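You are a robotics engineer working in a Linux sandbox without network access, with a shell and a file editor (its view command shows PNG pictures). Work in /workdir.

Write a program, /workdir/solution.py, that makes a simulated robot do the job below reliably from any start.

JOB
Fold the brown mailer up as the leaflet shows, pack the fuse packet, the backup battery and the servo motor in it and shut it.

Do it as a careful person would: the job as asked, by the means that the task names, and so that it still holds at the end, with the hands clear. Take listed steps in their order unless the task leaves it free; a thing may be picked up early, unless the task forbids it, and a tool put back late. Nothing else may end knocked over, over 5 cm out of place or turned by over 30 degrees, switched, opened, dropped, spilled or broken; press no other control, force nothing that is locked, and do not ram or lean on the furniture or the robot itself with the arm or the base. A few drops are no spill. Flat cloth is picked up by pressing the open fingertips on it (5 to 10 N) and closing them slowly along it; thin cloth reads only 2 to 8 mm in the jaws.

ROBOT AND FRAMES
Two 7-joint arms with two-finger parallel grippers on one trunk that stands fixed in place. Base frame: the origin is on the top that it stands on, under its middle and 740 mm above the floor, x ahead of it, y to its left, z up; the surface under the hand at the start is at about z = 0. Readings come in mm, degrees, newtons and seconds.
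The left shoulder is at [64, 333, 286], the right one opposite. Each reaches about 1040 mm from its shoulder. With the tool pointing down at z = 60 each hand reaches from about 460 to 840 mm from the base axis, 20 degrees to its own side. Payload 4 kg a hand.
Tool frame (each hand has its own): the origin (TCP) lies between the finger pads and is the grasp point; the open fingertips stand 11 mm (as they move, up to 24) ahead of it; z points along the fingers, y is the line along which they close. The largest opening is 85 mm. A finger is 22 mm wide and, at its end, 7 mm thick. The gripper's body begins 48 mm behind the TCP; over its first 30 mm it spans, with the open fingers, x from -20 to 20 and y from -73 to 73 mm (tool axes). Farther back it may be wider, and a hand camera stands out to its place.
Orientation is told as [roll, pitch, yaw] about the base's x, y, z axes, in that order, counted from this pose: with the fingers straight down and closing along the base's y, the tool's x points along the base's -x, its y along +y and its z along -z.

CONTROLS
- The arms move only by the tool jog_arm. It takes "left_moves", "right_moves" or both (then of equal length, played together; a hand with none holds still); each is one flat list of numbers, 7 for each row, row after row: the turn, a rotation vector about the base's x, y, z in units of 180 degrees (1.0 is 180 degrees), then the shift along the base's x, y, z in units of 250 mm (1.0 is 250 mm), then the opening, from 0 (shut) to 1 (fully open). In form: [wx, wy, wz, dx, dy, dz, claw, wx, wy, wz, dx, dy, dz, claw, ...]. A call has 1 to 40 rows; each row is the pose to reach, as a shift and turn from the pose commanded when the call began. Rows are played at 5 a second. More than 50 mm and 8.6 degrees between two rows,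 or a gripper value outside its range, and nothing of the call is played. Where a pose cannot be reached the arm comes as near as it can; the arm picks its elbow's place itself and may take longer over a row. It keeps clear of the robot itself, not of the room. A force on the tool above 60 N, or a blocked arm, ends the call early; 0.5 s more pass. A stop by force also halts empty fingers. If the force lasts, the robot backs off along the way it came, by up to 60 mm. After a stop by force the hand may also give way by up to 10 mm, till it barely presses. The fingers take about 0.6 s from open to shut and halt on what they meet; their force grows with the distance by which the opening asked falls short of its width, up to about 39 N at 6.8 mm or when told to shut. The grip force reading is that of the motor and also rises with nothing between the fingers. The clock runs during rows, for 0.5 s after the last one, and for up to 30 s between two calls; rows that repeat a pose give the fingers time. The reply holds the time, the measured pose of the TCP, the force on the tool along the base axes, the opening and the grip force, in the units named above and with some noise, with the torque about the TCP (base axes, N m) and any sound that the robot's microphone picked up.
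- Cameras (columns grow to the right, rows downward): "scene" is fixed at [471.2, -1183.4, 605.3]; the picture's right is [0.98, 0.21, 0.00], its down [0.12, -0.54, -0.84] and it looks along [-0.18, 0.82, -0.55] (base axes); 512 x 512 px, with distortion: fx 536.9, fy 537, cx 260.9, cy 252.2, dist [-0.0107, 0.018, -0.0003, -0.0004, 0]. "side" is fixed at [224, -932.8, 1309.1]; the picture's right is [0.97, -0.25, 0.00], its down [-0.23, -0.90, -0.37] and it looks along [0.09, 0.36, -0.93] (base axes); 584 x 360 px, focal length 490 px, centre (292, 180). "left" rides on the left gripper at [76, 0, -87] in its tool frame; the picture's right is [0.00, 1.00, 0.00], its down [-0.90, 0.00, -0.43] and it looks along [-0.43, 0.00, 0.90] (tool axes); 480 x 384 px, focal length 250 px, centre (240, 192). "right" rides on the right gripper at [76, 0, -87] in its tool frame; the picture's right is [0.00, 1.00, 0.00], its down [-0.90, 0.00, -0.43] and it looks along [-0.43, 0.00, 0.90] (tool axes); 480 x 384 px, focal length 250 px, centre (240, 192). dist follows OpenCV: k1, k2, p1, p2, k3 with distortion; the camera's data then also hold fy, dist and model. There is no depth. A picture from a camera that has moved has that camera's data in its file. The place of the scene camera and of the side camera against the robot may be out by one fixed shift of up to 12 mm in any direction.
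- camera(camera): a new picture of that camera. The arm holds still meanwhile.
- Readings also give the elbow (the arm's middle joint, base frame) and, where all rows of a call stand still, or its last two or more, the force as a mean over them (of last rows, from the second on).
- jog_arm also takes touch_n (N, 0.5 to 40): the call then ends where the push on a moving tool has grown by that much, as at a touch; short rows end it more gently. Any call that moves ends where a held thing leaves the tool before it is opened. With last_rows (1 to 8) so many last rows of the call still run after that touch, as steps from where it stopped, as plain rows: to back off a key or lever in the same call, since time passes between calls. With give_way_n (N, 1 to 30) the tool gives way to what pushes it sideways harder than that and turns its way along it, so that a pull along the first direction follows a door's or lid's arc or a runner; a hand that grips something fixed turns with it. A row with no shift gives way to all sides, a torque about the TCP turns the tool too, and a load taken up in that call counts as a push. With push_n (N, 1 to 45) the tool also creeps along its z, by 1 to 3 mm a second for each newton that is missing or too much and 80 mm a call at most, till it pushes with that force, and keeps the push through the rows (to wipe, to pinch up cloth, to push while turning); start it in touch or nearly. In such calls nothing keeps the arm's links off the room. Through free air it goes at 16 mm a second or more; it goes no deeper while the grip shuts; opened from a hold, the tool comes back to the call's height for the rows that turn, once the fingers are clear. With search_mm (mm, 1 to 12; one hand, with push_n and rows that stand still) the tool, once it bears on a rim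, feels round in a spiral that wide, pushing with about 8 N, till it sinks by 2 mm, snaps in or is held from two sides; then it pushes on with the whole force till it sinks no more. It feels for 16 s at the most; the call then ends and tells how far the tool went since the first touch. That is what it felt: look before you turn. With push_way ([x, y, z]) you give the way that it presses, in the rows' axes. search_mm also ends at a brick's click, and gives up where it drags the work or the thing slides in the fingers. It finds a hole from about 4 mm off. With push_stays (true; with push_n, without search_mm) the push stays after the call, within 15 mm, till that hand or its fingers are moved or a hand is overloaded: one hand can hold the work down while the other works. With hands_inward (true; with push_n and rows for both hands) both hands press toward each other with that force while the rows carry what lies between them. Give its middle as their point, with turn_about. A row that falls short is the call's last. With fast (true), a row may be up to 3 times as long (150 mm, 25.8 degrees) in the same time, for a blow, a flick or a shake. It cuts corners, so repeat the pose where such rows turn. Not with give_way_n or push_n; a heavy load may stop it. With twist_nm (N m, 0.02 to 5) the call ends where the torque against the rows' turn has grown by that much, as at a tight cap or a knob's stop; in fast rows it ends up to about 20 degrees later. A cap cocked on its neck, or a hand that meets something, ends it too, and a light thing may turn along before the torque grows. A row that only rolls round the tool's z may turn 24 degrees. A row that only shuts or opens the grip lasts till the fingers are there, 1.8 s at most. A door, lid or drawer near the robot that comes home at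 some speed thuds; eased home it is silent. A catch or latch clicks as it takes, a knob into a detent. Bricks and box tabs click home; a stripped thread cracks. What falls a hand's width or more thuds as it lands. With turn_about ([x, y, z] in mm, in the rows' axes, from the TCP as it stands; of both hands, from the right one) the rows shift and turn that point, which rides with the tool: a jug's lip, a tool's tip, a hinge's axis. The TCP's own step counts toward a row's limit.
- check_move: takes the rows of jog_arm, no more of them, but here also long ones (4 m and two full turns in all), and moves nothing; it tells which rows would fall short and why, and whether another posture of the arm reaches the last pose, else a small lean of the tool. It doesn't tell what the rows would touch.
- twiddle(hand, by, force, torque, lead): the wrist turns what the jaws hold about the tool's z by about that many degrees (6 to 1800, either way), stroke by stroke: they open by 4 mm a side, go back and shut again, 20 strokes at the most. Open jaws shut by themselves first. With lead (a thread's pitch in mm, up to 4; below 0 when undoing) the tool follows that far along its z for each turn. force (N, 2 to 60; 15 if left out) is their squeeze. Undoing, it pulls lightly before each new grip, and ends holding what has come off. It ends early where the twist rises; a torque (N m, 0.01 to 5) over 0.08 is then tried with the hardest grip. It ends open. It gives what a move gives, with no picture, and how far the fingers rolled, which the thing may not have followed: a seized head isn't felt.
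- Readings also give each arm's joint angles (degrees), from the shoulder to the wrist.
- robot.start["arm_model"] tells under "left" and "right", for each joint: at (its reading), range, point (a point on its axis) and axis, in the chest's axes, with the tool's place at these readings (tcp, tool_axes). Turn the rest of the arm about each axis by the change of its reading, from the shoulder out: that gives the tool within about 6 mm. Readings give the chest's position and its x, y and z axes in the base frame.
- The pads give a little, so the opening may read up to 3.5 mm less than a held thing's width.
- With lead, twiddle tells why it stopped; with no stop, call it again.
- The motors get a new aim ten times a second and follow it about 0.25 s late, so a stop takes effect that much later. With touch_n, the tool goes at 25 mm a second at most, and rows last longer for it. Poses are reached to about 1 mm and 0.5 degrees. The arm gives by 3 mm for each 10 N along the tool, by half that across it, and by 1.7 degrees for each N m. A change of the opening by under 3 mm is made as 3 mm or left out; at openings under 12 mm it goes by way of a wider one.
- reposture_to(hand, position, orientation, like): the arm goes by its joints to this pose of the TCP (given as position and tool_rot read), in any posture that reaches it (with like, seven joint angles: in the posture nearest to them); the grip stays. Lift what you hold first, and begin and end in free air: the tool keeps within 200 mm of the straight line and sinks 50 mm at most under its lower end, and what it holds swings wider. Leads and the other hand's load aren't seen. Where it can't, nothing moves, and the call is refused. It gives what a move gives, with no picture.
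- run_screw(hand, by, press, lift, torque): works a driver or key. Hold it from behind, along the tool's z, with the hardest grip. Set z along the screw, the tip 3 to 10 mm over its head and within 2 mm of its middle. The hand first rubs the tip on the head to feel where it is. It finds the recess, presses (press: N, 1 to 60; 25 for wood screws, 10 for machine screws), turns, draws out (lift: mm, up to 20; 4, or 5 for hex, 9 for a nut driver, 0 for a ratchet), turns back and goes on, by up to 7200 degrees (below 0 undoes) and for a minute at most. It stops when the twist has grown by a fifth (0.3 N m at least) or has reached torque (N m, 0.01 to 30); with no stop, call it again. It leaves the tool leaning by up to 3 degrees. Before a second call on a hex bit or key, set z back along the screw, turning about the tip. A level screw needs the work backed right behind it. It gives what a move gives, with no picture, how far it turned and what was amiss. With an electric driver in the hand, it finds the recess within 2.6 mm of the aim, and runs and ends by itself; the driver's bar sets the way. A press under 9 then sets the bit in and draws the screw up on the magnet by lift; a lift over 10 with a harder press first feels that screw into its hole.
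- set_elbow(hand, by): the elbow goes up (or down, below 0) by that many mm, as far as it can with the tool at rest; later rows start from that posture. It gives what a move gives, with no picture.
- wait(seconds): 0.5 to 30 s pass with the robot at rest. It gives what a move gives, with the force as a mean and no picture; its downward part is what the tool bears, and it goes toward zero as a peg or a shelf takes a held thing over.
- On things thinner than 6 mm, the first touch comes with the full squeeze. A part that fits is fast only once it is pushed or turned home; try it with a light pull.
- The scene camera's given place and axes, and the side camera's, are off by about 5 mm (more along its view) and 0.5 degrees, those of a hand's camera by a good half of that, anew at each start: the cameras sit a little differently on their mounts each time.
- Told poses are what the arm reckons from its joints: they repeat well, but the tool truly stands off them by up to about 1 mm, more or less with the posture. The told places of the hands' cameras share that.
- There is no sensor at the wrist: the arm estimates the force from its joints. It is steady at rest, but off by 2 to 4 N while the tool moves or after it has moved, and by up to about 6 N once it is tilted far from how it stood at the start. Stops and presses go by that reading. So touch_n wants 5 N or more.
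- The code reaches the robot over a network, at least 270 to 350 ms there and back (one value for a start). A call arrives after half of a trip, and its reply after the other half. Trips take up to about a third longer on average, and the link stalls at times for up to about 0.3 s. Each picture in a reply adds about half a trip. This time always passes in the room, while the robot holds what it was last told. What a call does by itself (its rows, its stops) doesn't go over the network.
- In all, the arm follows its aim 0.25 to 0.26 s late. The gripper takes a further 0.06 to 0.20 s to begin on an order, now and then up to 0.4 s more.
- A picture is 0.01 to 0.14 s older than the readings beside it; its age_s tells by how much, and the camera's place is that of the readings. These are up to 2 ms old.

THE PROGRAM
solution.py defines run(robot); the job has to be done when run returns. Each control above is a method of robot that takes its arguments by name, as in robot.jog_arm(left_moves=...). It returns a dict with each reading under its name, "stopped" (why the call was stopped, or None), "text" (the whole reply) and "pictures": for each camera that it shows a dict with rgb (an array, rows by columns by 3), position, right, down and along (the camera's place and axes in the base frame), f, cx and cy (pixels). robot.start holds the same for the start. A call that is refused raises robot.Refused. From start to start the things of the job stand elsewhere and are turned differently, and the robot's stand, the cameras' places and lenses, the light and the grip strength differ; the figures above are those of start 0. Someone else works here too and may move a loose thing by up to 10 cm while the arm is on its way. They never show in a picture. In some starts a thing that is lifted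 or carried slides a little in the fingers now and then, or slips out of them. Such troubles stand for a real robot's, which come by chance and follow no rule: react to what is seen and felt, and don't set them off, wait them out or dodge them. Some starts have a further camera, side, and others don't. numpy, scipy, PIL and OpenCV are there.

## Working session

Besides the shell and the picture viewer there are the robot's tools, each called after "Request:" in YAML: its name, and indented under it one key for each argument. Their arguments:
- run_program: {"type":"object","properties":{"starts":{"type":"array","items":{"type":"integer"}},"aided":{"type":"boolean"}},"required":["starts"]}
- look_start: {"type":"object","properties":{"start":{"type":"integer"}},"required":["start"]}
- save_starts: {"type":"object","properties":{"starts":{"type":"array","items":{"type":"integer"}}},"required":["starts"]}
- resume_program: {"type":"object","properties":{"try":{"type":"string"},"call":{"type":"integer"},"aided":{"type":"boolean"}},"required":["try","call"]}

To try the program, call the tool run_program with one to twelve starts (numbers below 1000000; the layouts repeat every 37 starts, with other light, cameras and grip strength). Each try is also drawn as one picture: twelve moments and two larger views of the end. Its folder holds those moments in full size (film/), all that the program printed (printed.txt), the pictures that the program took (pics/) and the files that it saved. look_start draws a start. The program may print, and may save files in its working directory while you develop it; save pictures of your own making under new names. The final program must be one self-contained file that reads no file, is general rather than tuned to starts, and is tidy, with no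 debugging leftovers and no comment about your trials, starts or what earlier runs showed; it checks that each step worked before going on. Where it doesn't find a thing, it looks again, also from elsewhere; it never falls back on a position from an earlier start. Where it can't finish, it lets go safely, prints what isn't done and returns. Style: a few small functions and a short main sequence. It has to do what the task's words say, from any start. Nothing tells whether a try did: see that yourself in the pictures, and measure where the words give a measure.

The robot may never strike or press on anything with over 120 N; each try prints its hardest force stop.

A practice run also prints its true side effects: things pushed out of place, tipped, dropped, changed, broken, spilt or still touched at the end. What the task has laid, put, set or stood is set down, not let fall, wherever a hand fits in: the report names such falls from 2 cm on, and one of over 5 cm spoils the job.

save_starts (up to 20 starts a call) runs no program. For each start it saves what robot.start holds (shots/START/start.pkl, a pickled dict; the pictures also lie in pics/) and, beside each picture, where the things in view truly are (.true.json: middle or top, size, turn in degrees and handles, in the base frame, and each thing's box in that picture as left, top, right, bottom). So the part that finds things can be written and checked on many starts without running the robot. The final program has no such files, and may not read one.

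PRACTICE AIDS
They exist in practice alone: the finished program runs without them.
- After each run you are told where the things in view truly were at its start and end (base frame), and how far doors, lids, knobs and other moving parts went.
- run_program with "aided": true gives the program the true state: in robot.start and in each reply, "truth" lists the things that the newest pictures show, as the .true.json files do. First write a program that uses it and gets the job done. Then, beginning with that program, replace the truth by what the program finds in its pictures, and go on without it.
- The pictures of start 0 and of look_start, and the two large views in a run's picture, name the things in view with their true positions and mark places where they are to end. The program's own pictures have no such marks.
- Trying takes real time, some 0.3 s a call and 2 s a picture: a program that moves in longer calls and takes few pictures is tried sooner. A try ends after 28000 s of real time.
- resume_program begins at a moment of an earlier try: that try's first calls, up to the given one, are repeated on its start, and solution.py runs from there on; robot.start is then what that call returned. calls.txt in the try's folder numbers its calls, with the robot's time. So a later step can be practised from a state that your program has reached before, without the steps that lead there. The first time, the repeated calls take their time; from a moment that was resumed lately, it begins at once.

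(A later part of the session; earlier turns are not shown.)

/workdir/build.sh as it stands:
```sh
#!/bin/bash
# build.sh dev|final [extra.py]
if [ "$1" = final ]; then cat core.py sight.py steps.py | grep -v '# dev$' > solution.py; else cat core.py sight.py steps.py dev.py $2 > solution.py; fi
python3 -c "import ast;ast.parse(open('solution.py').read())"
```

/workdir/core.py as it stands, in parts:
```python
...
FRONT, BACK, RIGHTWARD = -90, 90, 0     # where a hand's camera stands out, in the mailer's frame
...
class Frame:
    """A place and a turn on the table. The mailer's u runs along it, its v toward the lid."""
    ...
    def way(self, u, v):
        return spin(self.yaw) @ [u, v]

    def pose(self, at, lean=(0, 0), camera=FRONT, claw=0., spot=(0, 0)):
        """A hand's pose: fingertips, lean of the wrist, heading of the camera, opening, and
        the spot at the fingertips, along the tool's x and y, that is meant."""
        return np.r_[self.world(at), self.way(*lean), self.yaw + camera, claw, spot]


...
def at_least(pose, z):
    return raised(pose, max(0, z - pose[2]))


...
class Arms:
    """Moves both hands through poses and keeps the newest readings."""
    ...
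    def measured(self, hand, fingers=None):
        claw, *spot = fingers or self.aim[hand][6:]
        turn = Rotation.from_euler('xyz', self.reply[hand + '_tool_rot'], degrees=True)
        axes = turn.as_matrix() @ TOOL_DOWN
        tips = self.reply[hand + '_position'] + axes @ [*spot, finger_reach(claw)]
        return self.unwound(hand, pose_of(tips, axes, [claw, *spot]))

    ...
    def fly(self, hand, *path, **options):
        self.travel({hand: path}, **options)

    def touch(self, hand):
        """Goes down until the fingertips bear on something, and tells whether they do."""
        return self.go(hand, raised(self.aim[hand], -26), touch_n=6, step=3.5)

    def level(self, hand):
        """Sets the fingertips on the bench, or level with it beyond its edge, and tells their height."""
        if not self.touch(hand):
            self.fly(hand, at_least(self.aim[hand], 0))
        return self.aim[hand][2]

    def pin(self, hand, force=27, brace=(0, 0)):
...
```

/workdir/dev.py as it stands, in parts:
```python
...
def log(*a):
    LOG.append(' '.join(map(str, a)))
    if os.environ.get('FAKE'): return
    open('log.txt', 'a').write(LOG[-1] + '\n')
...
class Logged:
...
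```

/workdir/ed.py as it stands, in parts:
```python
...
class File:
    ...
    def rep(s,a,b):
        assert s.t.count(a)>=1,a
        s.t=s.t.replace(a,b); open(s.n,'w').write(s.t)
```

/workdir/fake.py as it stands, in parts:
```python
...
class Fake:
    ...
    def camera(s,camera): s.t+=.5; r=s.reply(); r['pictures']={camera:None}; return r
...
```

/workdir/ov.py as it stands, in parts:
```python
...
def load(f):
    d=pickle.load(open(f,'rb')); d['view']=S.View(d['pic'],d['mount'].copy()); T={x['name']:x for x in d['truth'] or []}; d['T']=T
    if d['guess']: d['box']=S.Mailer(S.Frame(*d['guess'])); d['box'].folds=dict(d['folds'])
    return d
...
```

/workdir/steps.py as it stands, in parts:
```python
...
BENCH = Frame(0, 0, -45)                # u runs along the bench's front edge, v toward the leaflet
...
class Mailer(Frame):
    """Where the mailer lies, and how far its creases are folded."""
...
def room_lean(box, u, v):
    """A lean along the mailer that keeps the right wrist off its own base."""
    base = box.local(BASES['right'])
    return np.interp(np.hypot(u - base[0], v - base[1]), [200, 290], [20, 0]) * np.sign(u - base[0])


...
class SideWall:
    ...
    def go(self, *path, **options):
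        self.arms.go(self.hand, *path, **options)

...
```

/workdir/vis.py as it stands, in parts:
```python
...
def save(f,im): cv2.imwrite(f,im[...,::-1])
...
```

```bash
cd /workdir && sed -n 400,800p steps.py
```

```text
        box.nudge(0, np.clip(box.local(arms.aim['right'][:2])[1] - 287, -4, 4))
        arms.go('right', *map(edge, (*np.arange(1, 11, 1.5), *range(13, 35, 3))), rest=2)
        note(arms, 'c46', box, hand='right')  # dev
        arms.fly('right', pad(205, 115, 14), pad(228, 85, 14), pad(236, 50, 20), pad(234, table + 3, 25), step=20)
        note(arms, 'rested', box, hand='right')  # dev
        arms.go('right', *map(under, (*range(2, 21, 3), *range(25, 46, 5), *range(51, 76, 6), *range(82, 111, 7))))
        note(arms, 'p110', box, hand='right')  # dev
        arms.go('right', under(100), under(90), pad(0, 260, 10))
    arms.go('right', tip(150, 240, 25), tip(195, 170, 35), tip(175, 90, 40))
    arms.go('right', tip(120, 55, 40), tip(50, 46, 40), step=25)
    arms.go('right', tip(1.5, 46, 38), step=20, turn=6)
    arms.go('right', *map(arc, (100, 110, 120, 130, 140, 150, 158, 164)), step=12)
    arms.wait(12)
    note(arms, 'over', box)  # dev
    arms.go('right', arc(135), arc(115), arc(95), tip(20, 55, 35), tip(90, 90, 30), step=20)
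    arms.unpin('left', raised(hold, 20), near)
    arms.fly('right', tip(100, 180, 20), tip(100, 280, 0), raised(beside_lid(box), 120))
    box.folds.update({'front': 80, 'back': 87, 'lid': 14, 'left back ear': -18, 'right back ear': -18})
    inspect(arms, box, beside_lid, ['back', 'lid'])
    return box.folds['back'] > 76


# ---------------------------------------------------------------- ears and side walls

LID_HINGE, LID_LENGTH = np.array([0, 59.7, 64.5]), 111.6


def lid_tilt(box):
    return box.folds['back'] + box.folds['lid'] - 90


def on_lid(box, pose):
    """A pose that is meant for an upright lid, for the lid as it leans."""
    return swung(pose, box.world(LID_HINGE), box.way(1, 0), lid_tilt(box))


def from_side(box, side, place, gap):
    """The jaws across the upright lid, reaching in from one side; the place is told from the lid's hinge."""
    lean = np.interp(place[0], [120, 170], [45, 28])
    return box.pose(LID_HINGE + np.multiply(place, [side, 1, 1]), (side * lean, 0), RIGHTWARD, gap / 85)


def lean_lid(arms, box):
    """Pinches the lid from the side and bends it back, so that its wings are out of the side walls' way."""
    def grip(tilt, gap=0, u=65):
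        return swung(from_side(box, 1, (u, behind, 70), gap), box.world(LID_HINGE + [0, behind, 0]), box.way(1, 0), tilt)

    bring(arms, box, FOR_SIDES, beside_lid, ['back', 'lid'])
    tilt, behind = lid_tilt(box), polar(63, min(box.folds['back'], 86))[0]
    with front_held(arms, box, -1, 70):
        arms.fly('right', grip(tilt, 50, 170), grip(tilt, 50, 120), grip(tilt, 50))
        pinch(arms, 'right', grip(tilt))
        arms.go('right', *map(grip, np.linspace(tilt, -22, 8)), rest=20)
        note(arms, 'bent', box, hand='right')  # dev
        arms.fly('right', grip(-14), grip(-7), grip(-7, 34), grip(-7, 34, 120), grip(-7, 34, 170), step=25)
    box.folds.update({'back': 79, 'lid': 0})
    inspect(arms, box, beside_lid, ['back', 'lid'])
    leans = lid_tilt(box) < 3
    if leans:
        box.folds['lid'] = 0
    return leans


def fold_ears(arms, box, side):
    """Folds both ears of one side in, well past square."""
    hand = SIDES[side]
    ears = [hand + ' front ear', hand + ' back ear']

    def at(u, v, z, out=35, inward=0):
        return box.pose((side * u, wall * v, z), (side * out, -wall * inward))

    def arc(fold):
        c, s = polar(1, fold)
        off, radius = 1.5 + 11 * abs(c) + 6 * abs(s), np.interp(fold, [30, 90], [43, 38])
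        return at(95 + radius * c + off * s, 59 - radius * s + off * c, np.interp(fold, [110, 145], [15, 10]),
                  np.interp(fold, [45, 90], [45, 38]) if wall > 0 else 35, np.interp(fold, [80, 150], [0, 20]))

    bring(arms, box, FOR_SIDES, beside_lid)
    with front_held(arms, box, -side, 70):
        for wall in (-1, 1):
            arms.fly(hand, *([at(175, 0, 30, 37), at(175, 95, 25, 37), at(140, 90, 15, 45)] if wall > 0
                             else [at(140, 90, 100), at(138, 90, 15)]))
            arms.go(hand, *map(arc, (*range(0, 91, 15), *range(100, 155, 10), 155)), step=20, rest=10)
            note(arms, 'ear', box, hand=hand)  # dev
            arms.fly(hand, arc(135), arc(110), arc(85), at(150, 10, 30, 38), step=20)
        box.folds.update(dict.fromkeys(ears, 82))
        inspect(arms, box, lambda box: beside_wall(box, side), ears, hand, held=True)
    return min(box.folds[ear] for ear in ears) > 55


class SideWall:
    """The poses and strokes with which a hand rolls a side wall over the ears and into its slots.
    Places are told by how far out from the wall's foot they are, and how high."""

    def __init__(self, arms, box, side):
        self.arms, self.box, self.side, self.hand = arms, box, side, SIDES[side]

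    def jaws(self, out, z, lean=0, gap=0, spot=0):
        side = self.side
        return self.box.pose((side * (98 + out), -18, z), (side * lean, 0), FRONT, gap / 85, (0, side * spot))

    def pad(self, out, z, lean=5, gap=51):
        return self.jaws(out, z, lean, gap, -gap / 2)

    def astride(self, z, gap):
        """Astride the wall, and leaning so far that the palm meets its rim before the fingertips meet the floor."""
        return self.box.pose((self.side * (100 - max(gap, 10) / 2), 34, z), (0, -42), FRONT, gap / 85)

    def go(self, *path, **options):
        self.arms.go(self.hand, *path, **options)

    def curl(self):
        """Lifts the inner wall by its edge and curls it up on its own crease. The jaws narrow meanwhile,
        so that the idle finger doesn't get behind the ears."""
        arms, pad = self.arms, self.pad
        push = dict(push_n=9, push_way=[*self.box.way(-self.side, 0), 0])
        arms.fly(self.hand, pad(142, 130), pad(142, 9))
        table = arms.level(self.hand)
        self.go(pad(128, table), step=3, rest=5, **push)
        self.go(raised(arms.aim[self.hand], 24), step=3, **push)
        self.go(*[pad(*polar(63, fold) + [66, table - np.interp(fold, [25, 90], [0, 10])],
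                      gap=np.interp(fold, [35, 65], [51, 28])) for fold in range(35, 96, 10)], step=10)
        note(arms, 'curl', self.box, hand=self.hand)  # dev

    def swing(self):
        """Pinches the inner wall, swings the outer one up by it, and lets it go where it stays."""
        def grip(fold, gap=0, along=30):
            lean = np.interp(fold, [38, 82], [0, 14])
            return self.jaws(*polar(69, fold) + polar(along, 90 + lean) + [0, 2], -lean, gap)

        self.go(grip(0, 22), step=15)
        pinch(self.arms, self.hand, grip(0))
        self.go(*map(grip, (*range(10, 81, 10), 84)), rest=8)
        note(self.arms, 'swing', self.box, hand=self.hand)  # dev
        self.go(*map(grip, (72, 60, 50, 40)), grip(40, 24), grip(40, 24))
        self.arms.fly(self.hand, grip(40, 24, 90), step=25)
        note(self.arms, 'rest', self.box, hand=self.hand)  # dev

    def gather(self):
        """One finger pushes the wall upright while the other turns the inner wall down over the ears.
        Tells whether all three layers are then between the jaws."""
        pad = self.pad
        self.arms.fly(self.hand, pad(140, 130, 20, 46), pad(140, 60, 42, 46), pad(115, 24, 42, 46), step=25)
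        self.go(*[pad(out, z, 42, 46) for out, z in ((92, 25), (62, 39), (38, 49), (20, 52), (4, 52))], step=12)
        note(self.arms, 'up', self.box, hand=self.hand)  # dev
        self.go(pad(3, 46, 0, 49), pad(3, 31, 0, 39), pad(2, 19, 0, 26), step=8, turn=5)
        note(self.arms, 'down', self.box, hand=self.hand)  # dev
        self.go(self.jaws(-3, 12), step=8, rest=3)
        note(self.arms, 'shut', self.box, hand=self.hand)  # dev
        return 7 < self.arms.gap(self.hand) < 14

    def latch(self):
        """Presses the rim down with the palm, so that the tabs click into their slots."""
        arms, astride = self.arms, self.astride
        self.go(self.pad(2, 12, 0, 15), self.pad(2, 12, 0, 15), astride(27, 15), step=12)
        self.go(astride(27, 8))
        note(arms, 'astride', self.box, hand=self.hand)  # dev
        pressed = shifted(astride(5, 8), self.box.way(-12 * (self.side < 0), -10))      # the arm gives aslant
        for _ in range(4):
            clicks = arms.clicks
            cut_short = arms.go(self.hand, pressed, step=4, rest=12, loaded=True, push_n=42, push_way=[0, 0, -1])
            if not cut_short or arms.clicks > clicks:
                break
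        note(arms, 'latched', self.box, hand=self.hand, clicks=arms.clicks)  # dev
        arms.aim[self.hand] = raised(arms.aim[self.hand], 0 if cut_short else -25)

    def leave(self):
        self.go(with_claw(self.arms.aim[self.hand], .55), rest=2)
        self.arms.fly(self.hand, self.jaws(-3, 45, 0, 47), step=15)
        self.arms.fly(self.hand, self.jaws(0, 120, 0, 47), self.jaws(90, 150, 20, 47), step=25)


def roll_wall(arms, box, side):
    """Raises a side wall, turns its inner wall down over the ears and presses it home."""
    wall, hand = SideWall(arms, box, side), SIDES[side]
    creases = outer, _, inner = [f'{hand} {part}' for part in ('wall', 'rim', 'inner wall')]
    bring(arms, box, *((FOR_SIDES, beside_lid) if side > 0 else (FOR_LID, before_box)), [outer, inner])
    with front_held(arms, box, -side, 65):
        inspect(arms, box, lambda box: beside_wall(box, side), [outer, inner], hand, held=True)
        if box.folds[outer] < 25:
            if box.folds[inner] < 25:
                wall.curl()
            else:
                arms.fly(hand, wall.jaws(90, 130, 0, 70), wall.jaws(90, 32, 0, 70))
            box.folds[inner] = 46
            wall.swing()
        box.folds.update(zip(creases, (45, 25, 65)))
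        if wall.gather():
            wall.latch()
        wall.leave()


def lock_wall(arms, box, side, clicks):
    """Tells whether the side wall's tabs have clicked into their slots, and it stands by itself."""
    def stands():
        unlocked, locked = box.folds, {**box.folds, **dict.fromkeys([*parts, 'front', 'back'], 90)}
        box.folds = locked
        view = inspect(arms, box, before_box)
        note(arms, 'stands', margin=cover(view, box, locked) - cover(view, box, {**locked, parts[0]: 55}))  # dev
        box.folds = locked if looks_folded(view, box, parts[0], 55) else unlocked
        return box.folds is locked

    parts = [f'{SIDES[side]} {part}' for part in ('wall', 'rim', 'inner wall', 'front ear', 'back ear')]
    if arms.clicks > clicks and stands():
        return True
    roll_wall(arms, box, side)
    return arms.clicks > clicks and stands()


# ---------------------------------------------------------------- the lid

def fold_wing(arms, box, side):
    """One finger backs the lid while the other folds the wing nearly flat on it."""
    hand = SIDES[side]
    wing = hand + ' wing'

    def jaws(u, front, back):
        return on_lid(box, from_side(box, side, (u, -(front + back) / 2, 48), front - back))

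    bring(arms, box, FOR_LID, before_box)
    aside = box.pose((side * 180, -40, 205), (side * 15, 0), RIGHTWARD)
    arms.fly(hand, aside)
    with front_held(arms, box, -side, 45):
        arms.fly(hand, jaws(170, 40, -5), jaws(170, -28, -73), jaws(133, -28, -73))
        arms.go(hand, jaws(132, -5, -50), jaws(131, 20, -32), jaws(127, 42, -18), jaws(112, 50, -13),
                jaws(95, 44, -12), jaws(76, 33, -7), jaws(63, 19, -3), step=10)
        arms.go(hand, jaws(58, 8, -1.5), step=5, rest=15)
        squeezed = arms.gap(hand) < 15
        note(arms, 'wing', box, hand=hand)  # dev
        arms.fly(hand, jaws(63, 20, -8), jaws(78, 36, -10), jaws(125, 36, -10), jaws(170, 40, -5), step=25)
        arms.fly(hand, *straighten(box, side))
        folded = confirm(arms, box, hand, over_wing(box, side), wing, 96)
        arms.fly(hand, aside)
    return squeezed and folded


def straighten(box, side):
    """A way up that bends the wrist back in the plane of its arm."""
    return [box.pose((side * 170, 20, 170), (side * 42, -side * 14), RIGHTWARD),
            box.pose((side * 170, 0, 200), (side * 14, -side * 4), RIGHTWARD)]


def fold_tuck(arms, box):
    """The left hand pinches the tuck from the side and rolls it forward."""
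    crease = LID_HINGE + [0, 0, LID_LENGTH]

    def grip(fold, claw=0., u=60):
        pose = box.pose(crease + [-u, 0, 36], (-90, 0), RIGHTWARD, claw)
        return on_lid(box, swung(pose, box.world(crease), box.way(1, 0), fold))

    bring(arms, box, FOR_LID, before_box)
    with front_held(arms, box, 1, 45):
        arms.fly('left', box.pose((-130, 30, 215), (-43, 12), RIGHTWARD, .7), grip(0, .7, 105), grip(0, .7))
        arms.go('left', grip(0))
        arms.go('left', *map(grip, range(8, 129, 8)), rest=5)
        note(arms, 'tuck', box, hand='left')  # dev
        arms.go('left', *map(grip, range(120, 70, -8)))
        arms.fly('left', grip(72, .3), grip(72, .3, 105), grip(60, .3, 150), *straighten(box, -1))
    arms.fly('right', box.pose((170, -30, 225), (20, 0), RIGHTWARD))
    folded = confirm(arms, box, 'right', across_lid(box), 'tuck', 68)
    arms.fly('right', box.pose((150, -50, 200), (15, 0), RIGHTWARD))
    return folded


def shut_lid(arms, box):
    """The left hand holds the box down by its rim. The right one takes lid and tuck between its open
    fingers, so that the tuck enters behind the front wall, and then presses the lid home."""
    def point(along, under, tilt):
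        c, s = polar(1, tilt)
        return LID_HINGE + [25, -along * s - under * c, along * c - under * s]

    def hook(tilt, behind=0):
        back = point(np.interp(tilt, [20, 55], [90, 62]), -1.5 - behind, tilt)
        _, v, z = back - point(99.9, 33, tilt)
        gap = np.hypot(v, z)
        return box.pose(back, (0, -np.degrees(np.arctan2(z, v))), RIGHTWARD, gap / 85, (0, -gap / 2))

    def press(along, tilt, lean=0, gap=50):
        return box.pose(point(along, -1.5, tilt), (0, -lean), RIGHTWARD, gap / 85, (0, -gap / 2))

    bring(arms, box, FOR_LID, before_box if lid_tilt(box) < 10 else across_lid)
    aside, tilt = box.pose((-170, 0, 130), (-22, 0), -155), round(lid_tilt(box))
    arms.fly('left', aside, box.pose((-104, 15, 74), (-22, 0), -155))
    arms.pin('left', 20)
    box.folds.update({'back': 90, 'lid': 90, 'tuck': 90})
    if tilt < 55:
        arms.fly('right', raised(beside_lid(box), 80), raised(hook(tilt, 15), 75), step=30)
        arms.go('right', hook(tilt, 15), hook(tilt + 4), step=15)
        note(arms, 'hooked', box, hand='right')  # dev
        arms.go('right', *map(hook, (*range(tilt + 9, 56, 5), 58, 61, 64, 67)))
        note(arms, 't67', box, hand='right')  # dev
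        arms.go('right', press(70, 69, 8, 70), press(82, 74, 0, 60), press(90, 79), step=6)
    else:
        arms.fly('right', raised(press(90, 50), 60), press(90, 50))
    arms.go('right', press(95, 85), press(95, 91), press(95, 95), step=3.5, rest=10)
    note(arms, 'pressed', box, hand='right')  # dev
    arms.fly('right', press(95, 85), press(95, 50), step=8)
    arms.unpin('left', aside, RESTS['left'])
    view = inspect(arms, box, across_lid, ['lid'])
    box.folds['lid'] = scan(view, box, {**box.folds, 'lid': 90}, 'lid')
    note(arms, 'lid', lid=box.folds['lid'])  # dev
    return lid_tilt(box) > 86


# ---------------------------------------------------------------- the job

def clear_hands(arms):
    """Lets go, draws both hands back along their fingers, and takes them up and away."""
    def let_go(hand):
        pose = with_claw(raised(arms.measured(hand), 3), min(1, (arms.gap(hand) + 15) / 85))
        arms.go(hand, pose, rest=2)
        way = -tool_of(pose)[1][:, 2] * np.interp(pose[2], [150, 250], [90, 0])
        arms.fly(hand, shifted(pose, way[:2], way[2]), step=25)

    def withdraw(hand):
        arms.fly(hand, at_least(arms.aim[hand], 260), step=25)
        arms.fly(hand, RESTS[hand])

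    for action in (let_go, withdraw, withdraw):
        for hand in ('right', 'left'):
            with suppress(Unfinished, arms.robot.Refused):
                action(hand)


def insist(what, step, arms, *arguments):
    """Does a step until its own check passes."""
    reason = 'it would not stay'
    for _ in range(5):
        try:
            if step(arms, *arguments):
                return
        except (Unfinished, arms.robot.Refused) as trouble:
            reason = trouble
            note(arms, 'TROUBLE', what=what, why=str(trouble))  # dev
            clear_hands(arms)
            get_ready(arms)
        note(arms, 'AGAIN', what=what)  # dev
    raise Unfinished(f'{what}, and what follows ({reason})')


def do_job(arms):
    get_ready(arms)
    box, views = survey(arms)
    places = make_room(arms, views)
    insist('raising the front wall', raise_front, arms, box)
    insist('raising the back wall', raise_back, arms, box)
    insist('leaning the lid back', lean_lid, arms, box)
    for side in (-1, 1):
        insist(f'folding the {SIDES[side]} ears', fold_ears, arms, box, side)
    for side in (1, -1):
        insist(f'locking the {SIDES[side]} wall', lock_wall, arms, box, side, arms.clicks)
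    for name in THINGS:
        insist(f'packing the {name}', pack, arms, box, name, places)
    insist('folding the right wing', fold_wing, arms, box, 1)
    insist('folding the tuck', fold_tuck, arms, box)
    insist('folding the left wing', fold_wing, arms, box, -1)
    insist('shutting the lid', shut_lid, arms, box)


def run(robot):
    robot = Logged(robot)  # dev
    arms = Arms(robot)
    try:
        do_job(arms)
    except (Unfinished, robot.Refused) as trouble:
        print('Not done:', trouble)
    clear_hands(arms)
    finish(arms)  # dev
```

```bash
cd /workdir && cat fn.sh sm.sh dev.py; ./sm.sh 080 | cut -c1-260; grep -n "edge\|lifted" runs/080_start69/log.txt | head -8 | cut -c1-220
```

```text
f () 
{ 
    awk -v a=$2 -v b=$3 '{s=$1; sub("#","",s); if (s+0>=a && s+0<=b) print}' runs/$1/log.txt | sed -e 's/L[FB]E=[78][0-9] //g' -e 's/R[FB]E=\(89\|90\) //g' -e 's/front=\(89\|90\) //' -e 's/  */ /g' -e 's/ J3 [-0-9]*//' | cut -c1-${4:-200}
}
#!/bin/bash
# sm.sh run : one short summary per start
for d in runs/$1_start*; do echo "== ${d##*_} ears: $(grep -A2 -E ' curl ' $d/log.txt | grep -E 'pinch' | sed -E 's/.*(LFE=[0-9]+).*(RFE=[0-9]+).*/\1 \2;/' | cut -c1-20| tr '\n' ' ') stands: $(grep ' stands ' $d/log.txt | sed -E 's/.*margin=([-0-9]+).*/\1/' | tr '\n' ' ') wing: $(grep ' wing err' $d/log.txt | sed -E 's/.*F(\[[^]]*\]) gap ([0-9.]+).*/\1 \2/' | tr '\n' ' ') conf: $(grep ' confirm ' $d/log.txt | sed -E 's/.*margin=([-0-9]+).*/\1/' | tr '\n' ' ') lid $(grep ' lid lid' $d/log.txt | sed -E 's/.* lid lid=([-0-9]+).*/\1/'| tr '\n' ' ') minshare $(grep -o 'share=[0-9.]*' $d/log.txt | cut -c7- | sort -n | head -3 | tr '\n' ' ')"; grep -E 'TROUBLE|AGAIN' $d/log.txt | sed -e 's/|.*//' | cut -c1-150; done


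import pickle, os
np.set_printoptions(precision=1, suppress=True, linewidth=200)
LOG = []; TRUTH = {}; SHORTS = []
def log(*a):
    LOG.append(' '.join(map(str, a)))
    if os.environ.get('FAKE'): return
    open('log.txt', 'a').write(LOG[-1] + '\n')
SHORT = lambda n: ''.join(w[0] for w in n.split()).upper() if n.count(' ') > 1 else n.split()[0]
class Logged:
    def __init__(s, r): s.r = r; s.start = r.start; s.Refused = r.Refused; s.n = 0; s.truth = r.start.get('truth'); s.clock = r.start['clock']
    def __getattr__(s, name):
        f = getattr(s.r, name)
        def call(**k):
            rep = f(**k); s.n += 1; s.truth = rep.get('truth'); s.clock = rep.get('clock', s.clock)
            if 'left_elbow' in rep and not os.environ.get('FAKE'): open('joints.txt', 'a').write('%d %s\n' % (s.n, ' '.join('%s %s' % (np.round(rep[h + '_joint angles']).astype(int).tolist(), np.round(rep[h + '_elbow']).astype(int).tolist()) for h in ('left', 'right'))))
            extra = [l for l in rep['text'].split('\n') if l and not l.startswith(('clock', 'left_', 'right_', 'chest', 'left joints', 'right joints', 'stops so far'))]
            if extra and name != 'camera' and not ('touch_n' in k and 'changed by as much' in rep['text'] and len(extra) == 1): log('   #%d %s' % (s.n, name), [e[:170] for e in extra])
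            return rep
        return call
def note(arms, tag, place=None, hand=None, view=None, guess=None, creases=None, **values):
    T = {x['name']: x for x in (arms.robot.truth or [])}; s = '#%d t%.0f %s' % (arms.robot.n, arms.robot.clock, tag)
    t = T.get(values.get('name', 'brown mailer'))
    if t and place is not None: s += ' err%s' % np.r_[place.local(t['centre'][:2]), wrap(t['yaw'] - place.yaw, 180)].round(1) + (' tilt %s' % t['tilt'] if t.get('tilt') else '')
    elif place is not None: s += ' at%s' % np.r_[place.xy, place.yaw].round(1)
    s += ' ' + ' '.join('%s=%s' % (k, v if isinstance(v, str) else np.round(v, 2)) for k, v in values.items())
    if 'name' not in values: s += ' | ' + ' '.join('%s=%.0f' % (SHORT(n[13:]), x['now']) for n, x in sorted(T.items()) if n.startswith('brown mailer ') and abs(x.get('now', 0)) > 1.5)
    if hand:
        F = np.array(arms.reply[hand + '_ft_force'], float); F[:2] = F[:2] @ spin(place.yaw)
        s += ' | %s %s F%s gap %s J3 %.0f' % (hand[0], place.local(arms.measured(hand)[:3]).round(0).astype(int), F.round(0).astype(int), arms.gap(hand), arms.reply[hand + '_joint angles'][2])
        o = 'left' if hand == 'right' else 'right'
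        if tag in ('edge', 'curl', 'upright', 'press', 'latched'): s += ' o%s' % place.local(arms.measured(o)[:3]).round(0).astype(int)
    log(s)
    if view is not None and not os.environ.get('FAKE'):
        pickle.dump(dict(pic=view.picture, mount=view.mount.copy(), truth=arms.robot.truth, tag=tag, creases=creases, values=values, place=place and (*place.xy, place.yaw),
                         guess=guess and (*guess.xy, guess.yaw), folds=guess and dict(guess.folds)), open('v%03d.pkl' % arms.robot.n, 'wb'))
def finish(arms): log('end')

def resumed(arms, folds, shift=(0, 0), mount=None):
    t = [x for x in arms.robot.start['truth'] if x['name'] == 'brown mailer'][0]
    box = Mailer(Frame(*t['centre'][:2], t['yaw'])); box.nudge(*shift); box.folds = dict(folds)
    if mount is not None: arms.mounts['right'][:] = mount
    return box
EARS = {'front': 90, 'back': 82, 'lid': 10, 'left front ear': 82, 'left back ear': 80, 'right front ear': 82, 'right back ear': 80}
== start63 ears: LFE=81 RFE=81; LFE=81 RFE=90;  stands: 3873 3881  wing: [ 0 -1 -1] 9.2 [-4  1  0] 9.6  conf: 1966 707 1689  lid 90  minshare 0.73 0.73 0.73 
== start64 ears: LFE=83 RFE=80; LFE=83 RFE=90;  stands: 4193 3985  wing: [1 1 2] 9.9 [-3  1 -1] 10.3  conf: 1878 576 1561  lid 90  minshare 0.74 0.76 0.76 
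== start65 ears: LFE=81 RFE=83; LFE=81 RFE=90;  stands: 3940 3890  wing: [ 5  1 -1] 9.2 [-4 -2  2] 9.5  conf: 2030 619 1719  lid 90  minshare 0.68 0.71 0.71 
== start66 ears: LFE=80 RFE=83; LFE=80 RFE=90;  stands: 4017 3857  wing: [ 2 -1  0] 9.3 [-1  0 -2] 9.6  conf: 1724 496 1732  lid 90  minshare 0.7 0.73 0.74 
== start67 ears: LFE=83 RFE=83; LFE=83 RFE=90;  stands: 3978 3866  wing: [5 2 1] 7.8 [-4  1  2] 8.7  conf: 1987 510 1364  lid 90  minshare 0.71 0.72 0.74 
== start68 ears: LFE=83 RFE=81; LFE=83 RFE=90;  stands: 4107 4021  wing: [ 1 -3 -1] 9.2 [ 2 -1  1] 8.0  conf: 2020 757 1731  lid 90  minshare 0.69 0.7 0.71 
== start69 ears: LFE=81 RFE=84; LFE=81 RFE=90;  stands: 4032 4092  wing: [ 1 -3  1] 10.1 [-3  0 -1] 9.2  conf: 1794 481 1723  lid 90  minshare 0.69 0.72 0.72 
#53 t133 AGAIN what=raising the front wall 
== start70 ears: LFE=82 RFE=83; LFE=82 RFE=90;  stands: 4011 3822  wing: [ 2 -1  0] 8.0 [-5  1 -2] 8.8  conf: 1754 634 1741  lid 90  minshare 0.69 0.72 0.72 
#17 t45 TROUBLE what=raising the front wall why=a hand was held up (stopped in row 7 (left hand): the force on the tool passed its limit at 60 N (the 
#32 t74 AGAIN what=raising the front wall 
#190 t476 AGAIN what=locking the left wall 
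18:#46 t103 edge err[ 3.  -3.7  0.7]  |  | r [  71 -133   -6] F[ -1 -16   0] gap 0.0 J3 18 o[34 33  4]
19:#47 t108 lifted err[ 3.7 -4.5  0.7]  |  | r [ 70 -12  48] F[0 0 2] gap 0.0 J3 28
24:#62 t156 edge err[ 4.8 -2.8  1.5]  |  | r [  74 -121    1] F[  3 -17   3] gap 0.0 J3 15 o[35 35  4]
25:#63 t161 lifted err[ 4.8 -2.8  1.5]  | front=65 | r [ 74 -86  58] F[ 2 -9 11] gap 0.0 J3 24
31:#84 t214 edge err[ 3.3 -3.5  0.2]  | front=87 LFE=-12 | r [-38 285   4] F[2 8 0] gap 53.2 J3 4 o[-138  -15    9]
```

```bash
cd /workdir && for d in runs/07[5-9]_start* runs/080_start*; do echo -n "${d##*/} "; grep -m1 " edge " $d/log.txt | sed -e 's/  */ /g' | cut -c1-120; done; sed -n 12,22p runs/080_start69/log.txt | cut -c1-250
```

```text
075_start50 #8 t126 edge err[ 6.9 -1. 0.8] | | r [ 75 -120 0] F[ 3 -16 1] gap 0.0 J3 16 o[33 35 4]
076_start50 077_start51 078_start51 079_start54 #34 t80 edge err[-2.7 -5.2 -0.4] | front=4 | r [ -71 -125 4] F[ 1 -17 0] gap 0.0 J3 21 o[-56 31 4]
079_start56 #46 t98 edge err[ 1.1 -1.5 1.6] | | r [ 74 -120 0] F[ 3 -17 2] gap 0.0 J3 15 o[33 35 4]
079_start57 #49 t114 edge err[4.6 0.4 1.1] | | r [ 75 -118 1] F[ 4 -16 1] gap 0.0 J3 15 o[37 35 4]
079_start58 #53 t113 edge err[ 3.1 -0.4 2.1] | | r [ 76 -119 0] F[ 4 -16 -1] gap 0.0 J3 16 o[30 35 4]
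079_start59 #52 t117 edge err[ 2.5 -3. 1.7] | | r [ 75 -122 0] F[ 4 -17 2] gap 0.0 J3 16 o[38 35 4]
079_start60 #52 t116 edge err[ 3.9 -3.3 1. ] | | r [ 73 -122 0] F[ 1 -17 1] gap 0.0 J3 23 o[36 34 5]
079_start61 #46 t100 edge err[-4.2 -5.7 0.6] | | r [-70 -61 3] F[-1 1 -1] gap 0.0 J3 2 o[-68 31 4]
079_start62 #46 t105 edge err[-1.6 -2.9 0.5] | front=2 | r [ 72 -123 3] F[ -2 -16 0] gap 0.0 J3 11 o[67 32 4]
080_start63 #46 t107 edge err[2.9 3.9 2.2] | | r [ 74 -114 0] F[ 3 -16 -1] gap 0.0 J3 20 o[31 35 4]
080_start64 #62 t128 edge err[1.7 3. 2.1] | | r [ 76 -114 2] F[ 5 -17 1] gap 0.0 J3 7 o[27 37 5]
080_start65 #52 t111 edge err[ 3.9 -1.7 0.8] | | r [ 74 -121 1] F[ 5 -16 0] gap 0.0 J3 10 o[45 34 4]
080_start66 #46 t101 edge err[ 2.3 -2.9 1.4] | | r [ 75 -121 1] F[ 3 -17 1] gap 0.0 J3 14 o[46 34 4]
080_start67 #46 t98 edge err[1.6 0.1 1.9] | | r [ 74 -118 0] F[ 3 -17 2] gap 0.0 J3 17 o[33 35 5]
080_start68 #53 t113 edge err[2.3 3.4 2.3] | | r [ 75 -114 1] F[ 3 -17 1] gap 0.0 J3 16 o[32 36 4]
080_start69 #46 t103 edge err[ 3. -3.7 0.7] | | r [ 71 -133 -6] F[ -1 -16 0] gap 0.0 J3 18 o[34 33 4]
080_start70 #40 t97 edge err[4.1 4.7 1.7] | | r [ 73 -114 0] F[ 3 -17 0] gap 0.0 J3 14 o[27 37 4]
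#32 t68 gripped name=servo motor gap=36.1
#34 t72 set name=servo motor gap=36.1 z=6.88
#38 t78 locate err[-1.7 -3.1  0. ] name=fuse packet score=0.71
#38 t78 locate err[ 0.7 -4.7  3. ] name=backup battery score=0.51
#38 t78 locate err[-9.4 -0.3  0. ] name=servo motor score=0.81
#40 t84 inspect err[ 2.5 -1.6 -0.3] share=0.92 | 
#46 t103 edge err[ 3.  -3.7  0.7]  |  | r [  71 -133   -6] F[ -1 -16   0] gap 0.0 J3 18 o[34 33  4]
#47 t108 lifted err[ 3.7 -4.5  0.7]  |  | r [ 70 -12  48] F[0 0 2] gap 0.0 J3 28
#49 t122 over err[ 3.7 -4.5 -0.3]  | 
#53 t133 inspect err[ 1.  -1.5 -0.5] share=0.8 front=45.52 | 
#53 t133 AGAIN what=raising the front wall | 
```

```bash
cd /workdir && python3 - <<'E'
from ed import File
s=File('core.py')
s.rep('''        if not self.touch(hand):
            self.fly(hand, at_least(self.aim[hand], 0))
''','''        self.touch(hand)
        if self.aim[hand][2] < -1:
            self.fly(hand, at_least(self.aim[hand], 0))
''')
E
cat ed.py; grep -n "def level" -A6 core.py; ls -d runs/*start46 runs/*start9 shots/9 shots/46 2>/dev/null; ls runs/*start46/ | head -30; ls shots/9 shots/9/pics
```

```text
"""ed.py helpers for editing the sources"""
class File:
    def __init__(s,n): s.n=n; s.t=open(n).read()
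    def rep(s,a,b):
        assert s.t.count(a)>=1,a
        s.t=s.t.replace(a,b); open(s.n,'w').write(s.t)
195:    def level(self, hand):
196-        """Sets the fingertips on the bench, or level with it beyond its edge, and tells their height."""
197-        self.touch(hand)
198-        if self.aim[hand][2] < -1:
199-            self.fly(hand, at_least(self.aim[hand], 0))
200-        return self.aim[hand][2]
201-
runs/054_start9
runs/057_start9
runs/073_start46
shots/9
calls.txt
film
film.png
joints.txt
log.txt
pics
printed.txt
solution.py
v011.pkl
v020.pkl
v031.pkl
v044.pkl
v046.pkl
v053.pkl
v073.pkl
v075.pkl
v095.pkl
v097.pkl
v117.pkl
v119.pkl
v139.pkl
shots/9:
pics
start.pkl

shots/9/pics:
000_left.json
000_left.png
000_left.true.json
000_right.json
000_right.png
000_right.true.json
000_scene.json
000_scene.png
000_scene.true.json
000_side.json
000_side.png
000_side.true.json
```

Request:
look_start:
  start: 83

```text
clock: 0.0
left_position: [375.9, -12.7, 337.9]
left_tool_rot: [0.0, 0.0, -0.1]
left_ft_force: [0.0, 0.0, 0.0]
left_wrist_torque: [0.0, 0.0, 0.0]
left_finger_gap: 85.2
left_gripper_force: 0.0
left_joint angles: [48.9, 21.3, 2.7, 74.2, -1.0, 84.6, 133.7]
left_elbow: [165.0, 217.9, 678.1]
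right_position: [432.7, -535.5, 257.4]
right_tool_rot: [0.0, 0.0, -0.1]
right_ft_force: [0.0, 0.0, 0.0]
right_wrist_torque: [0.0, 0.0, 0.0]
right_finger_gap: 85.2
right_gripper_force: 0.1
right_joint angles: [-5.2, 19.9, 32.8, 94.4, -11.4, 69.0, -139.5]
right_elbow: [205.2, -350.0, 680.1]
chest position: [0.0, -0.1, 285.9]
chest axes: [[1.0, -0.0002, 0.0], [0.0002, 1.0, 0.0], [0.0, 0.0, 1.0]]
pictures: runs/081_start83/pics/000_scene.png, runs/081_start83/pics/000_right.png, runs/081_start83/pics/000_left.png, runs/081_start83/pics/000_side.png
```

View /workdir/runs/081_start83/pics/000_scene.png

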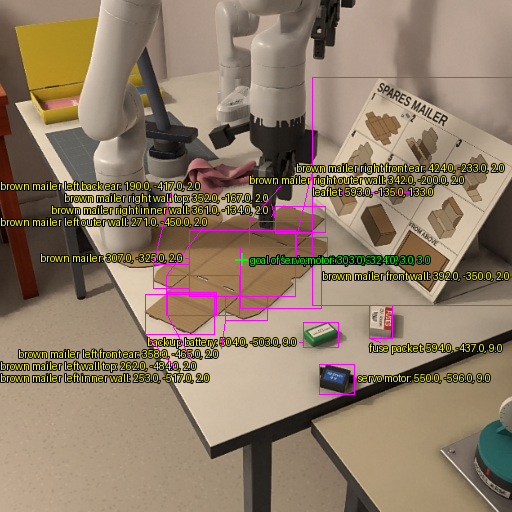

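View /workdir/runs/081_start83/pics/000_side.png

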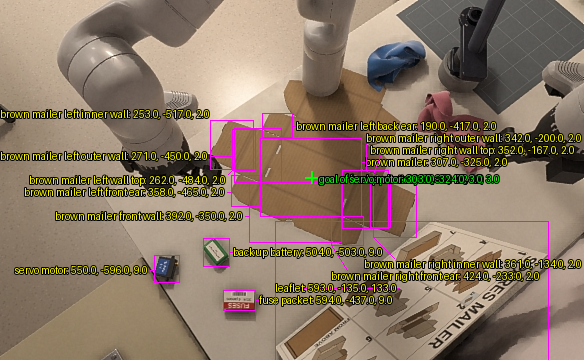

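View /workdir/runs/073_start46/film.png

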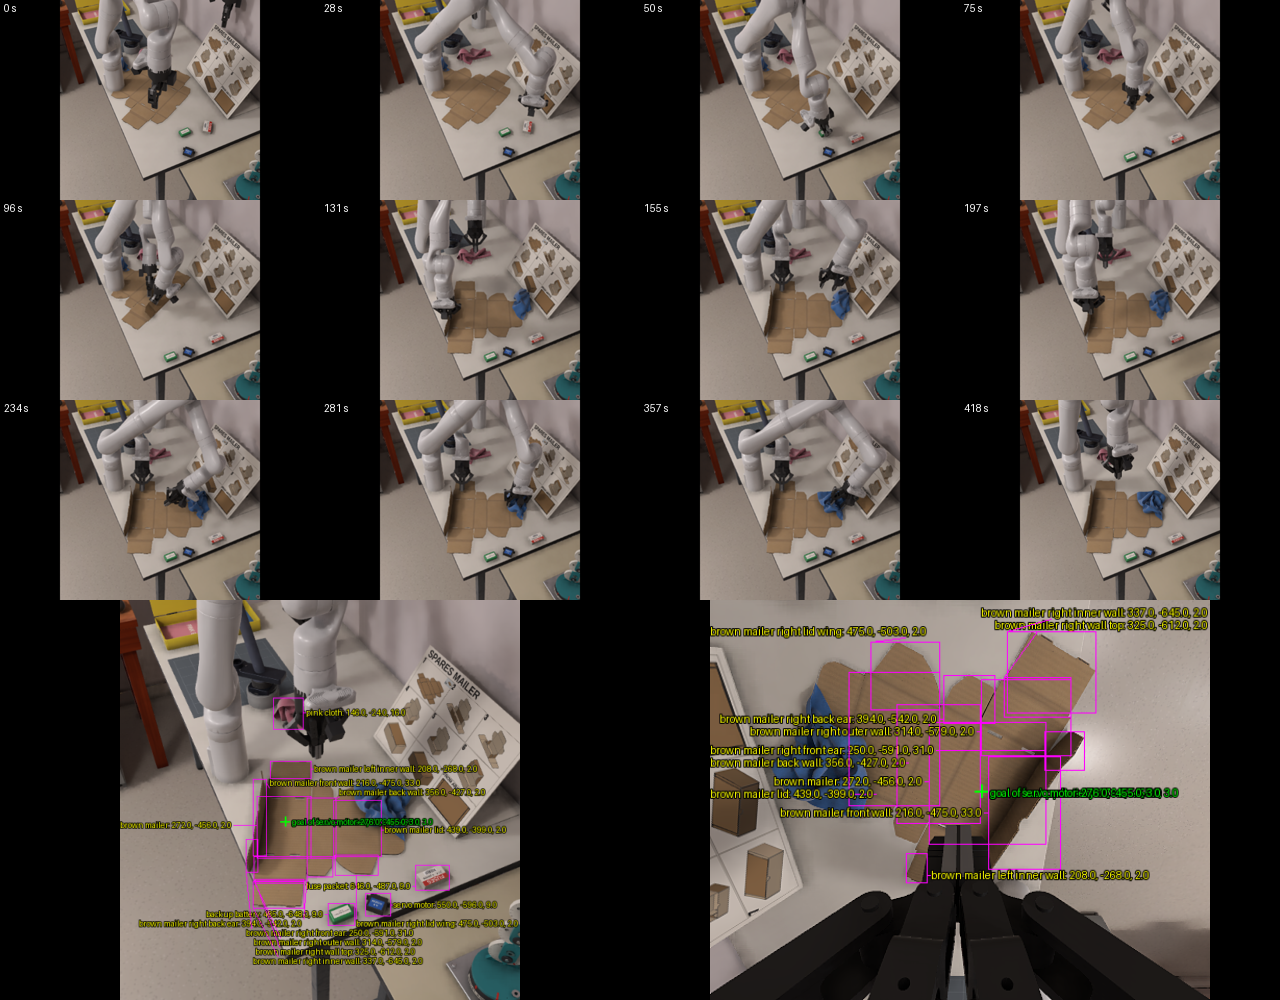

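```bash
cd /workdir && python3 - <<'E'
import json,glob
for d in ['shots/9/pics','runs/081_start83/pics']:
    print(d)
    for f in sorted(glob.glob(d+'/*.true.json')):
        T=json.load(open(f))
        T=T if isinstance(T,list) else T.get('things',T)
        for t in T:
            if t['name'] in('brown mailer','blue screen cloth','pink cloth') or 'cloth' in t['name'] or 'tuck' in t['name']: print(' ',f[-20:],{k:t[k] for k in t if k in('name','centre','yaw','size')})
E
ls runs/081_start83/pics runs/073_start46/pics | head -40; sed -n 1,30p runs/073_start46/log.txt | cut -c1-170; cat runs/054_start9/printed.txt | tail -3;  cat runs/057_start9/printed.txt | tail -3
```

```text
shots/9/pics
  s/000_left.true.json {'name': 'brown mailer', 'centre': [307.0, -325.0, 2.0], 'size': [196.0, 115.0, 3.0], 'yaw': 74.0}
  /000_right.true.json {'name': 'brown mailer', 'centre': [307.0, -325.0, 2.0], 'size': [196.0, 115.0, 3.0], 'yaw': 74.0}
  /000_scene.true.json {'name': 'brown mailer', 'centre': [307.0, -325.0, 2.0], 'size': [196.0, 115.0, 3.0], 'yaw': 74.0}
  s/000_side.true.json {'name': 'brown mailer', 'centre': [307.0, -325.0, 2.0], 'size': [196.0, 115.0, 3.0], 'yaw': 74.0}
runs/081_start83/pics
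runs/073_start46/pics:
000_left.json
000_left.png
000_right.json
000_right.png
000_scene.json
000_scene.png
000_side.json
000_side.png
006_right.json
006_right.png
009_right.json
009_right.png
011_right.json
011_right.png
014_right.json
014_right.png
025_right.json
025_right.png
037_right.json
037_right.png
040_right.json
040_right.png
059_right.json
059_right.png
061_right.json
061_right.png
070_right.json
070_right.png
097_right.json
097_right.png
099_right.json
099_right.png
123_right.json
123_right.png
126_right.json
126_right.png
149_right.json
149_right.png
151_right.json
#9 t20 survey err[-2.2 -0.6 -0.2] share=0.84 mount=[-0.1 -0.   0.  -0.2 -1.4 -6.9 -0. ] | 
#9 t20 locate err[2.6 0.9 1. ] name=fuse packet score=0.69
#9 t20 locate err[-0.4 -1.9  0. ] name=backup battery score=0.81
#9 t20 locate err[-8.3 -0.4  0. ] name=servo motor score=0.79
#11 t28 sight err[ 2.4 -1.1  1. ] name=fuse packet score=0.67
#14 t34 gripped name=fuse packet gap=36.0
#16 t39 set name=fuse packet gap=36.0 z=6.15
#20 t44 sight err[ 0.3 -1.2  0. ] name=backup battery score=0.77
#23 t50 gripped name=backup battery gap=32.8
#25 t55 set name=backup battery gap=32.8 z=5.95
#29 t61 locate err[1.2 1.2 0. ] name=fuse packet score=0.74
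#29 t61 locate err[-3.9 -4.3 -3. ] name=backup battery score=0.57
#29 t61 locate err[-8.3 -2.2 -3. ] name=servo motor score=0.8
#31 t69 inspect err[-1.1 -1.1 -0.1] share=0.64 | 
#37 t88 edge err[-3.  -1.6 -0.1]  | front=2 | r [ -71 -120    2] F[ -4 -16   0] gap 0.0 J3 3 o[-35  35   4]
#38 t93 lifted err[-3.  -1.6 -0.1]  | front=68 | r [-71 -82  58] F[-2 -9 10] gap 0.0 J3 4
#40 t106 over err[-3.  -1.6 -0.1]  | front=147 LFE=-28
#44 t117 inspect err[-1.4 -2.2  0.2] share=0.7 front=85.52 | front=87 LFE=-13 RFE=-13
#46 t120 inspect err[-1.4 -2.9  0.3] share=0.67 front=85.04 | front=87 LFE=-13 RFE=-13
#48 t125 pinch gap=2.8 | front=90 LFE=-13 RFE=-13
#53 t135 inspect err[ 2.8 -1.4  0.4] share=0.77 front=85.95 | front=87 RFE=-13
#59 t150 edge err[ 3.7 -1.7  0.4]  | front=87 LFE=-13 | r [-40 284   6] F[0 7 3] gap 51.6 J3 15 o[-139  -15    9]
#60 t155 c46 err[3.7 1.1 0.4]  | front=87 LFE=-13 | r [-40 236 124] F[-2  0 -1] gap 50.8 J3 20
#61 t157 rested err[3.7 1.1 0.4]  | front=87 LFE=-13 | r [-40 290   7] F[-1  1  5] gap 51.2 J3 18
#62 t163 p110 err[3.7 1.1 0.4]  | front=87 LFE=-13 RFE=-13 | r [-41 -23 189] F[0 2 1] gap 50.8 J3 32
#68 t186 over err[3.7 1.1 0.4]  | front=87 LFE=-13 RFE=-13
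#73 t197 inspect err[ 1.5 -2.3  0.7] share=0.78 back=-1.45 lid=3.49 | front=87 LFE=-13 RFE=-13
#73 t197 AGAIN what=raising the back wall | front=87 LFE=-13 RFE=-13
#75 t200 inspect err[ 1.7 -1.9  0.6] share=0.77 front=85.88 | front=87 LFE=-13 RFE=-13
#81 t215 edge err[ 2.6 -2.2  0.6]  | front=87 LFE=-13 | r [-40 276   6] F[1 4 4] gap 51.6 J3 22 o[-140  -15    8]
Not done: raising the back wall, and what follows (the mailer does not look as it should)
```

```bash
cd /workdir && python3 - <<'E'
from PIL import Image
fs=['runs/073_start46/pics/000_side.png','shots/9/pics/000_side.png','runs/073_start46/pics/006_right.png','runs/073_start46/pics/009_right.png']
ims=[Image.open(f).convert('RGB') for f in fs]
W=Image.new('RGB',(1168,744))
W.paste(ims[0],(0,0));W.paste(ims[1],(584,0));W.paste(ims[2],(0,360));W.paste(ims[3],(584,360))
W.save('v/a.png')
E
ls runs/073_start46/pics | head -14 | tr '\n' ' '
```

```text
000_left.json 000_left.png 000_right.json 000_right.png 000_scene.json 000_scene.png 000_side.json 000_side.png 006_right.json 006_right.png 009_right.json 009_right.png 011_right.json 011_right.png 
```

View /workdir/v/a.png

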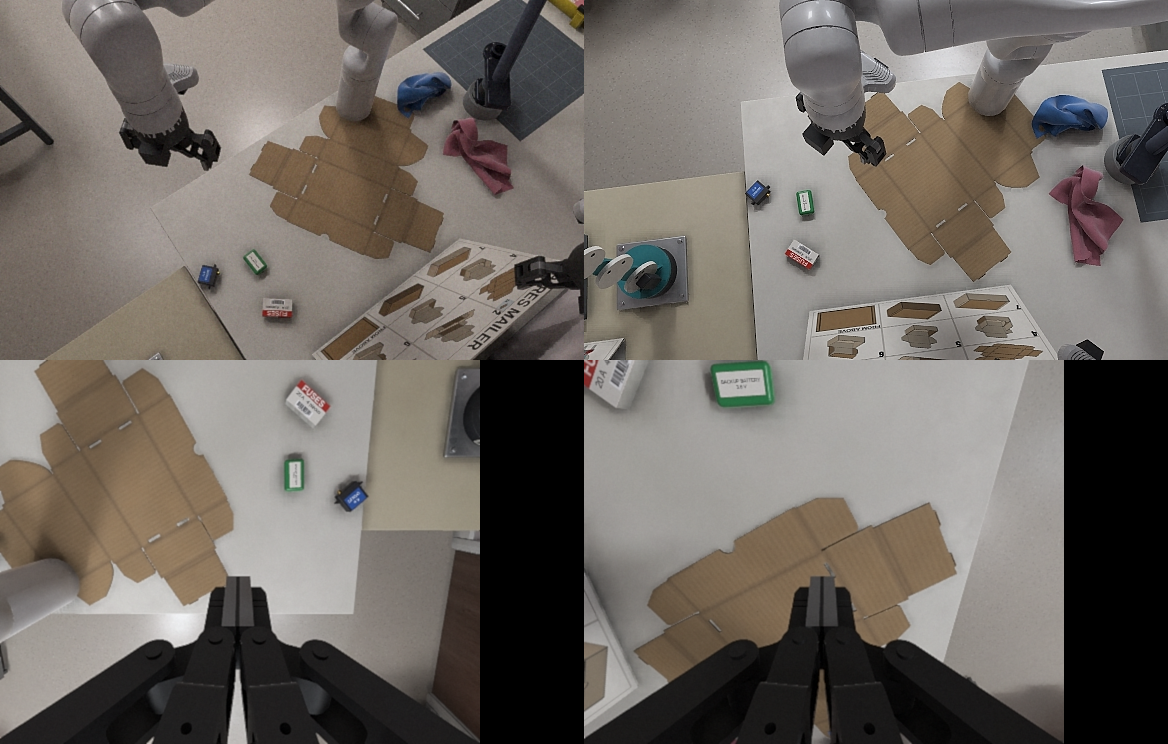

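```bash
cd /workdir && cat x3.py | head -30; sed -n 44,56p runs/073_start46/calls.txt | cut -c1-160
cat > x1.py <<'E'

def run(robot):
    robot = Logged(robot)
    arms = Arms(robot)
    box = Mailer(Frame(306, -327, 74)); box.folds = {'front': 90}
    arms.aim['right'] = arms.measured('right', [0, 0, 0])
    def grip(frame, z, claw):
        return frame.pose((65, -57.5, z), (room_lean(frame, 65, -57.5), 0), RIGHTWARD, claw)
    def shot(tag):
        r = robot.camera(camera='side')
        cv2.imwrite('s_%s.png' % tag, r['pictures']['side']['rgb'][..., ::-1])
        log(tag, [(t['name'], t['centre']) for t in r['truth'] if 'cloth' in t['name'] or t['name'] == 'brown mailer'])
    shot('0')
    for d in (15, 35, 68, 100):
        f = Frame(*(box.xy + BENCH.way(d, 0)), box.yaw)
        arms.go('right', grip(f, 38, 0), step=25)
        shot(str(d))
E
./build.sh dev x1.py
```

```text
def do_job(arms):
    box = resumed(arms, EARS, shift=(2, 0))
    wall = SideWall(arms, box, 1)
    log(wall.gather() and wall.latch()); wall.leave()
    note(arms, 'done', box)
    raise SystemExit
44 117.8 s camera
45 119.8 s jog_arm
46 120.2 s camera
47 123.3 s jog_arm
48 124.9 s jog_arm
49 131.2 s jog_arm
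50 132.7 s jog_arm
51 134.0 s jog_arm
52 135.3 s jog_arm
53 135.6 s camera
54 138.3 s jog_arm
55 140.3 s jog_arm
56 142.6 s jog_arm
```

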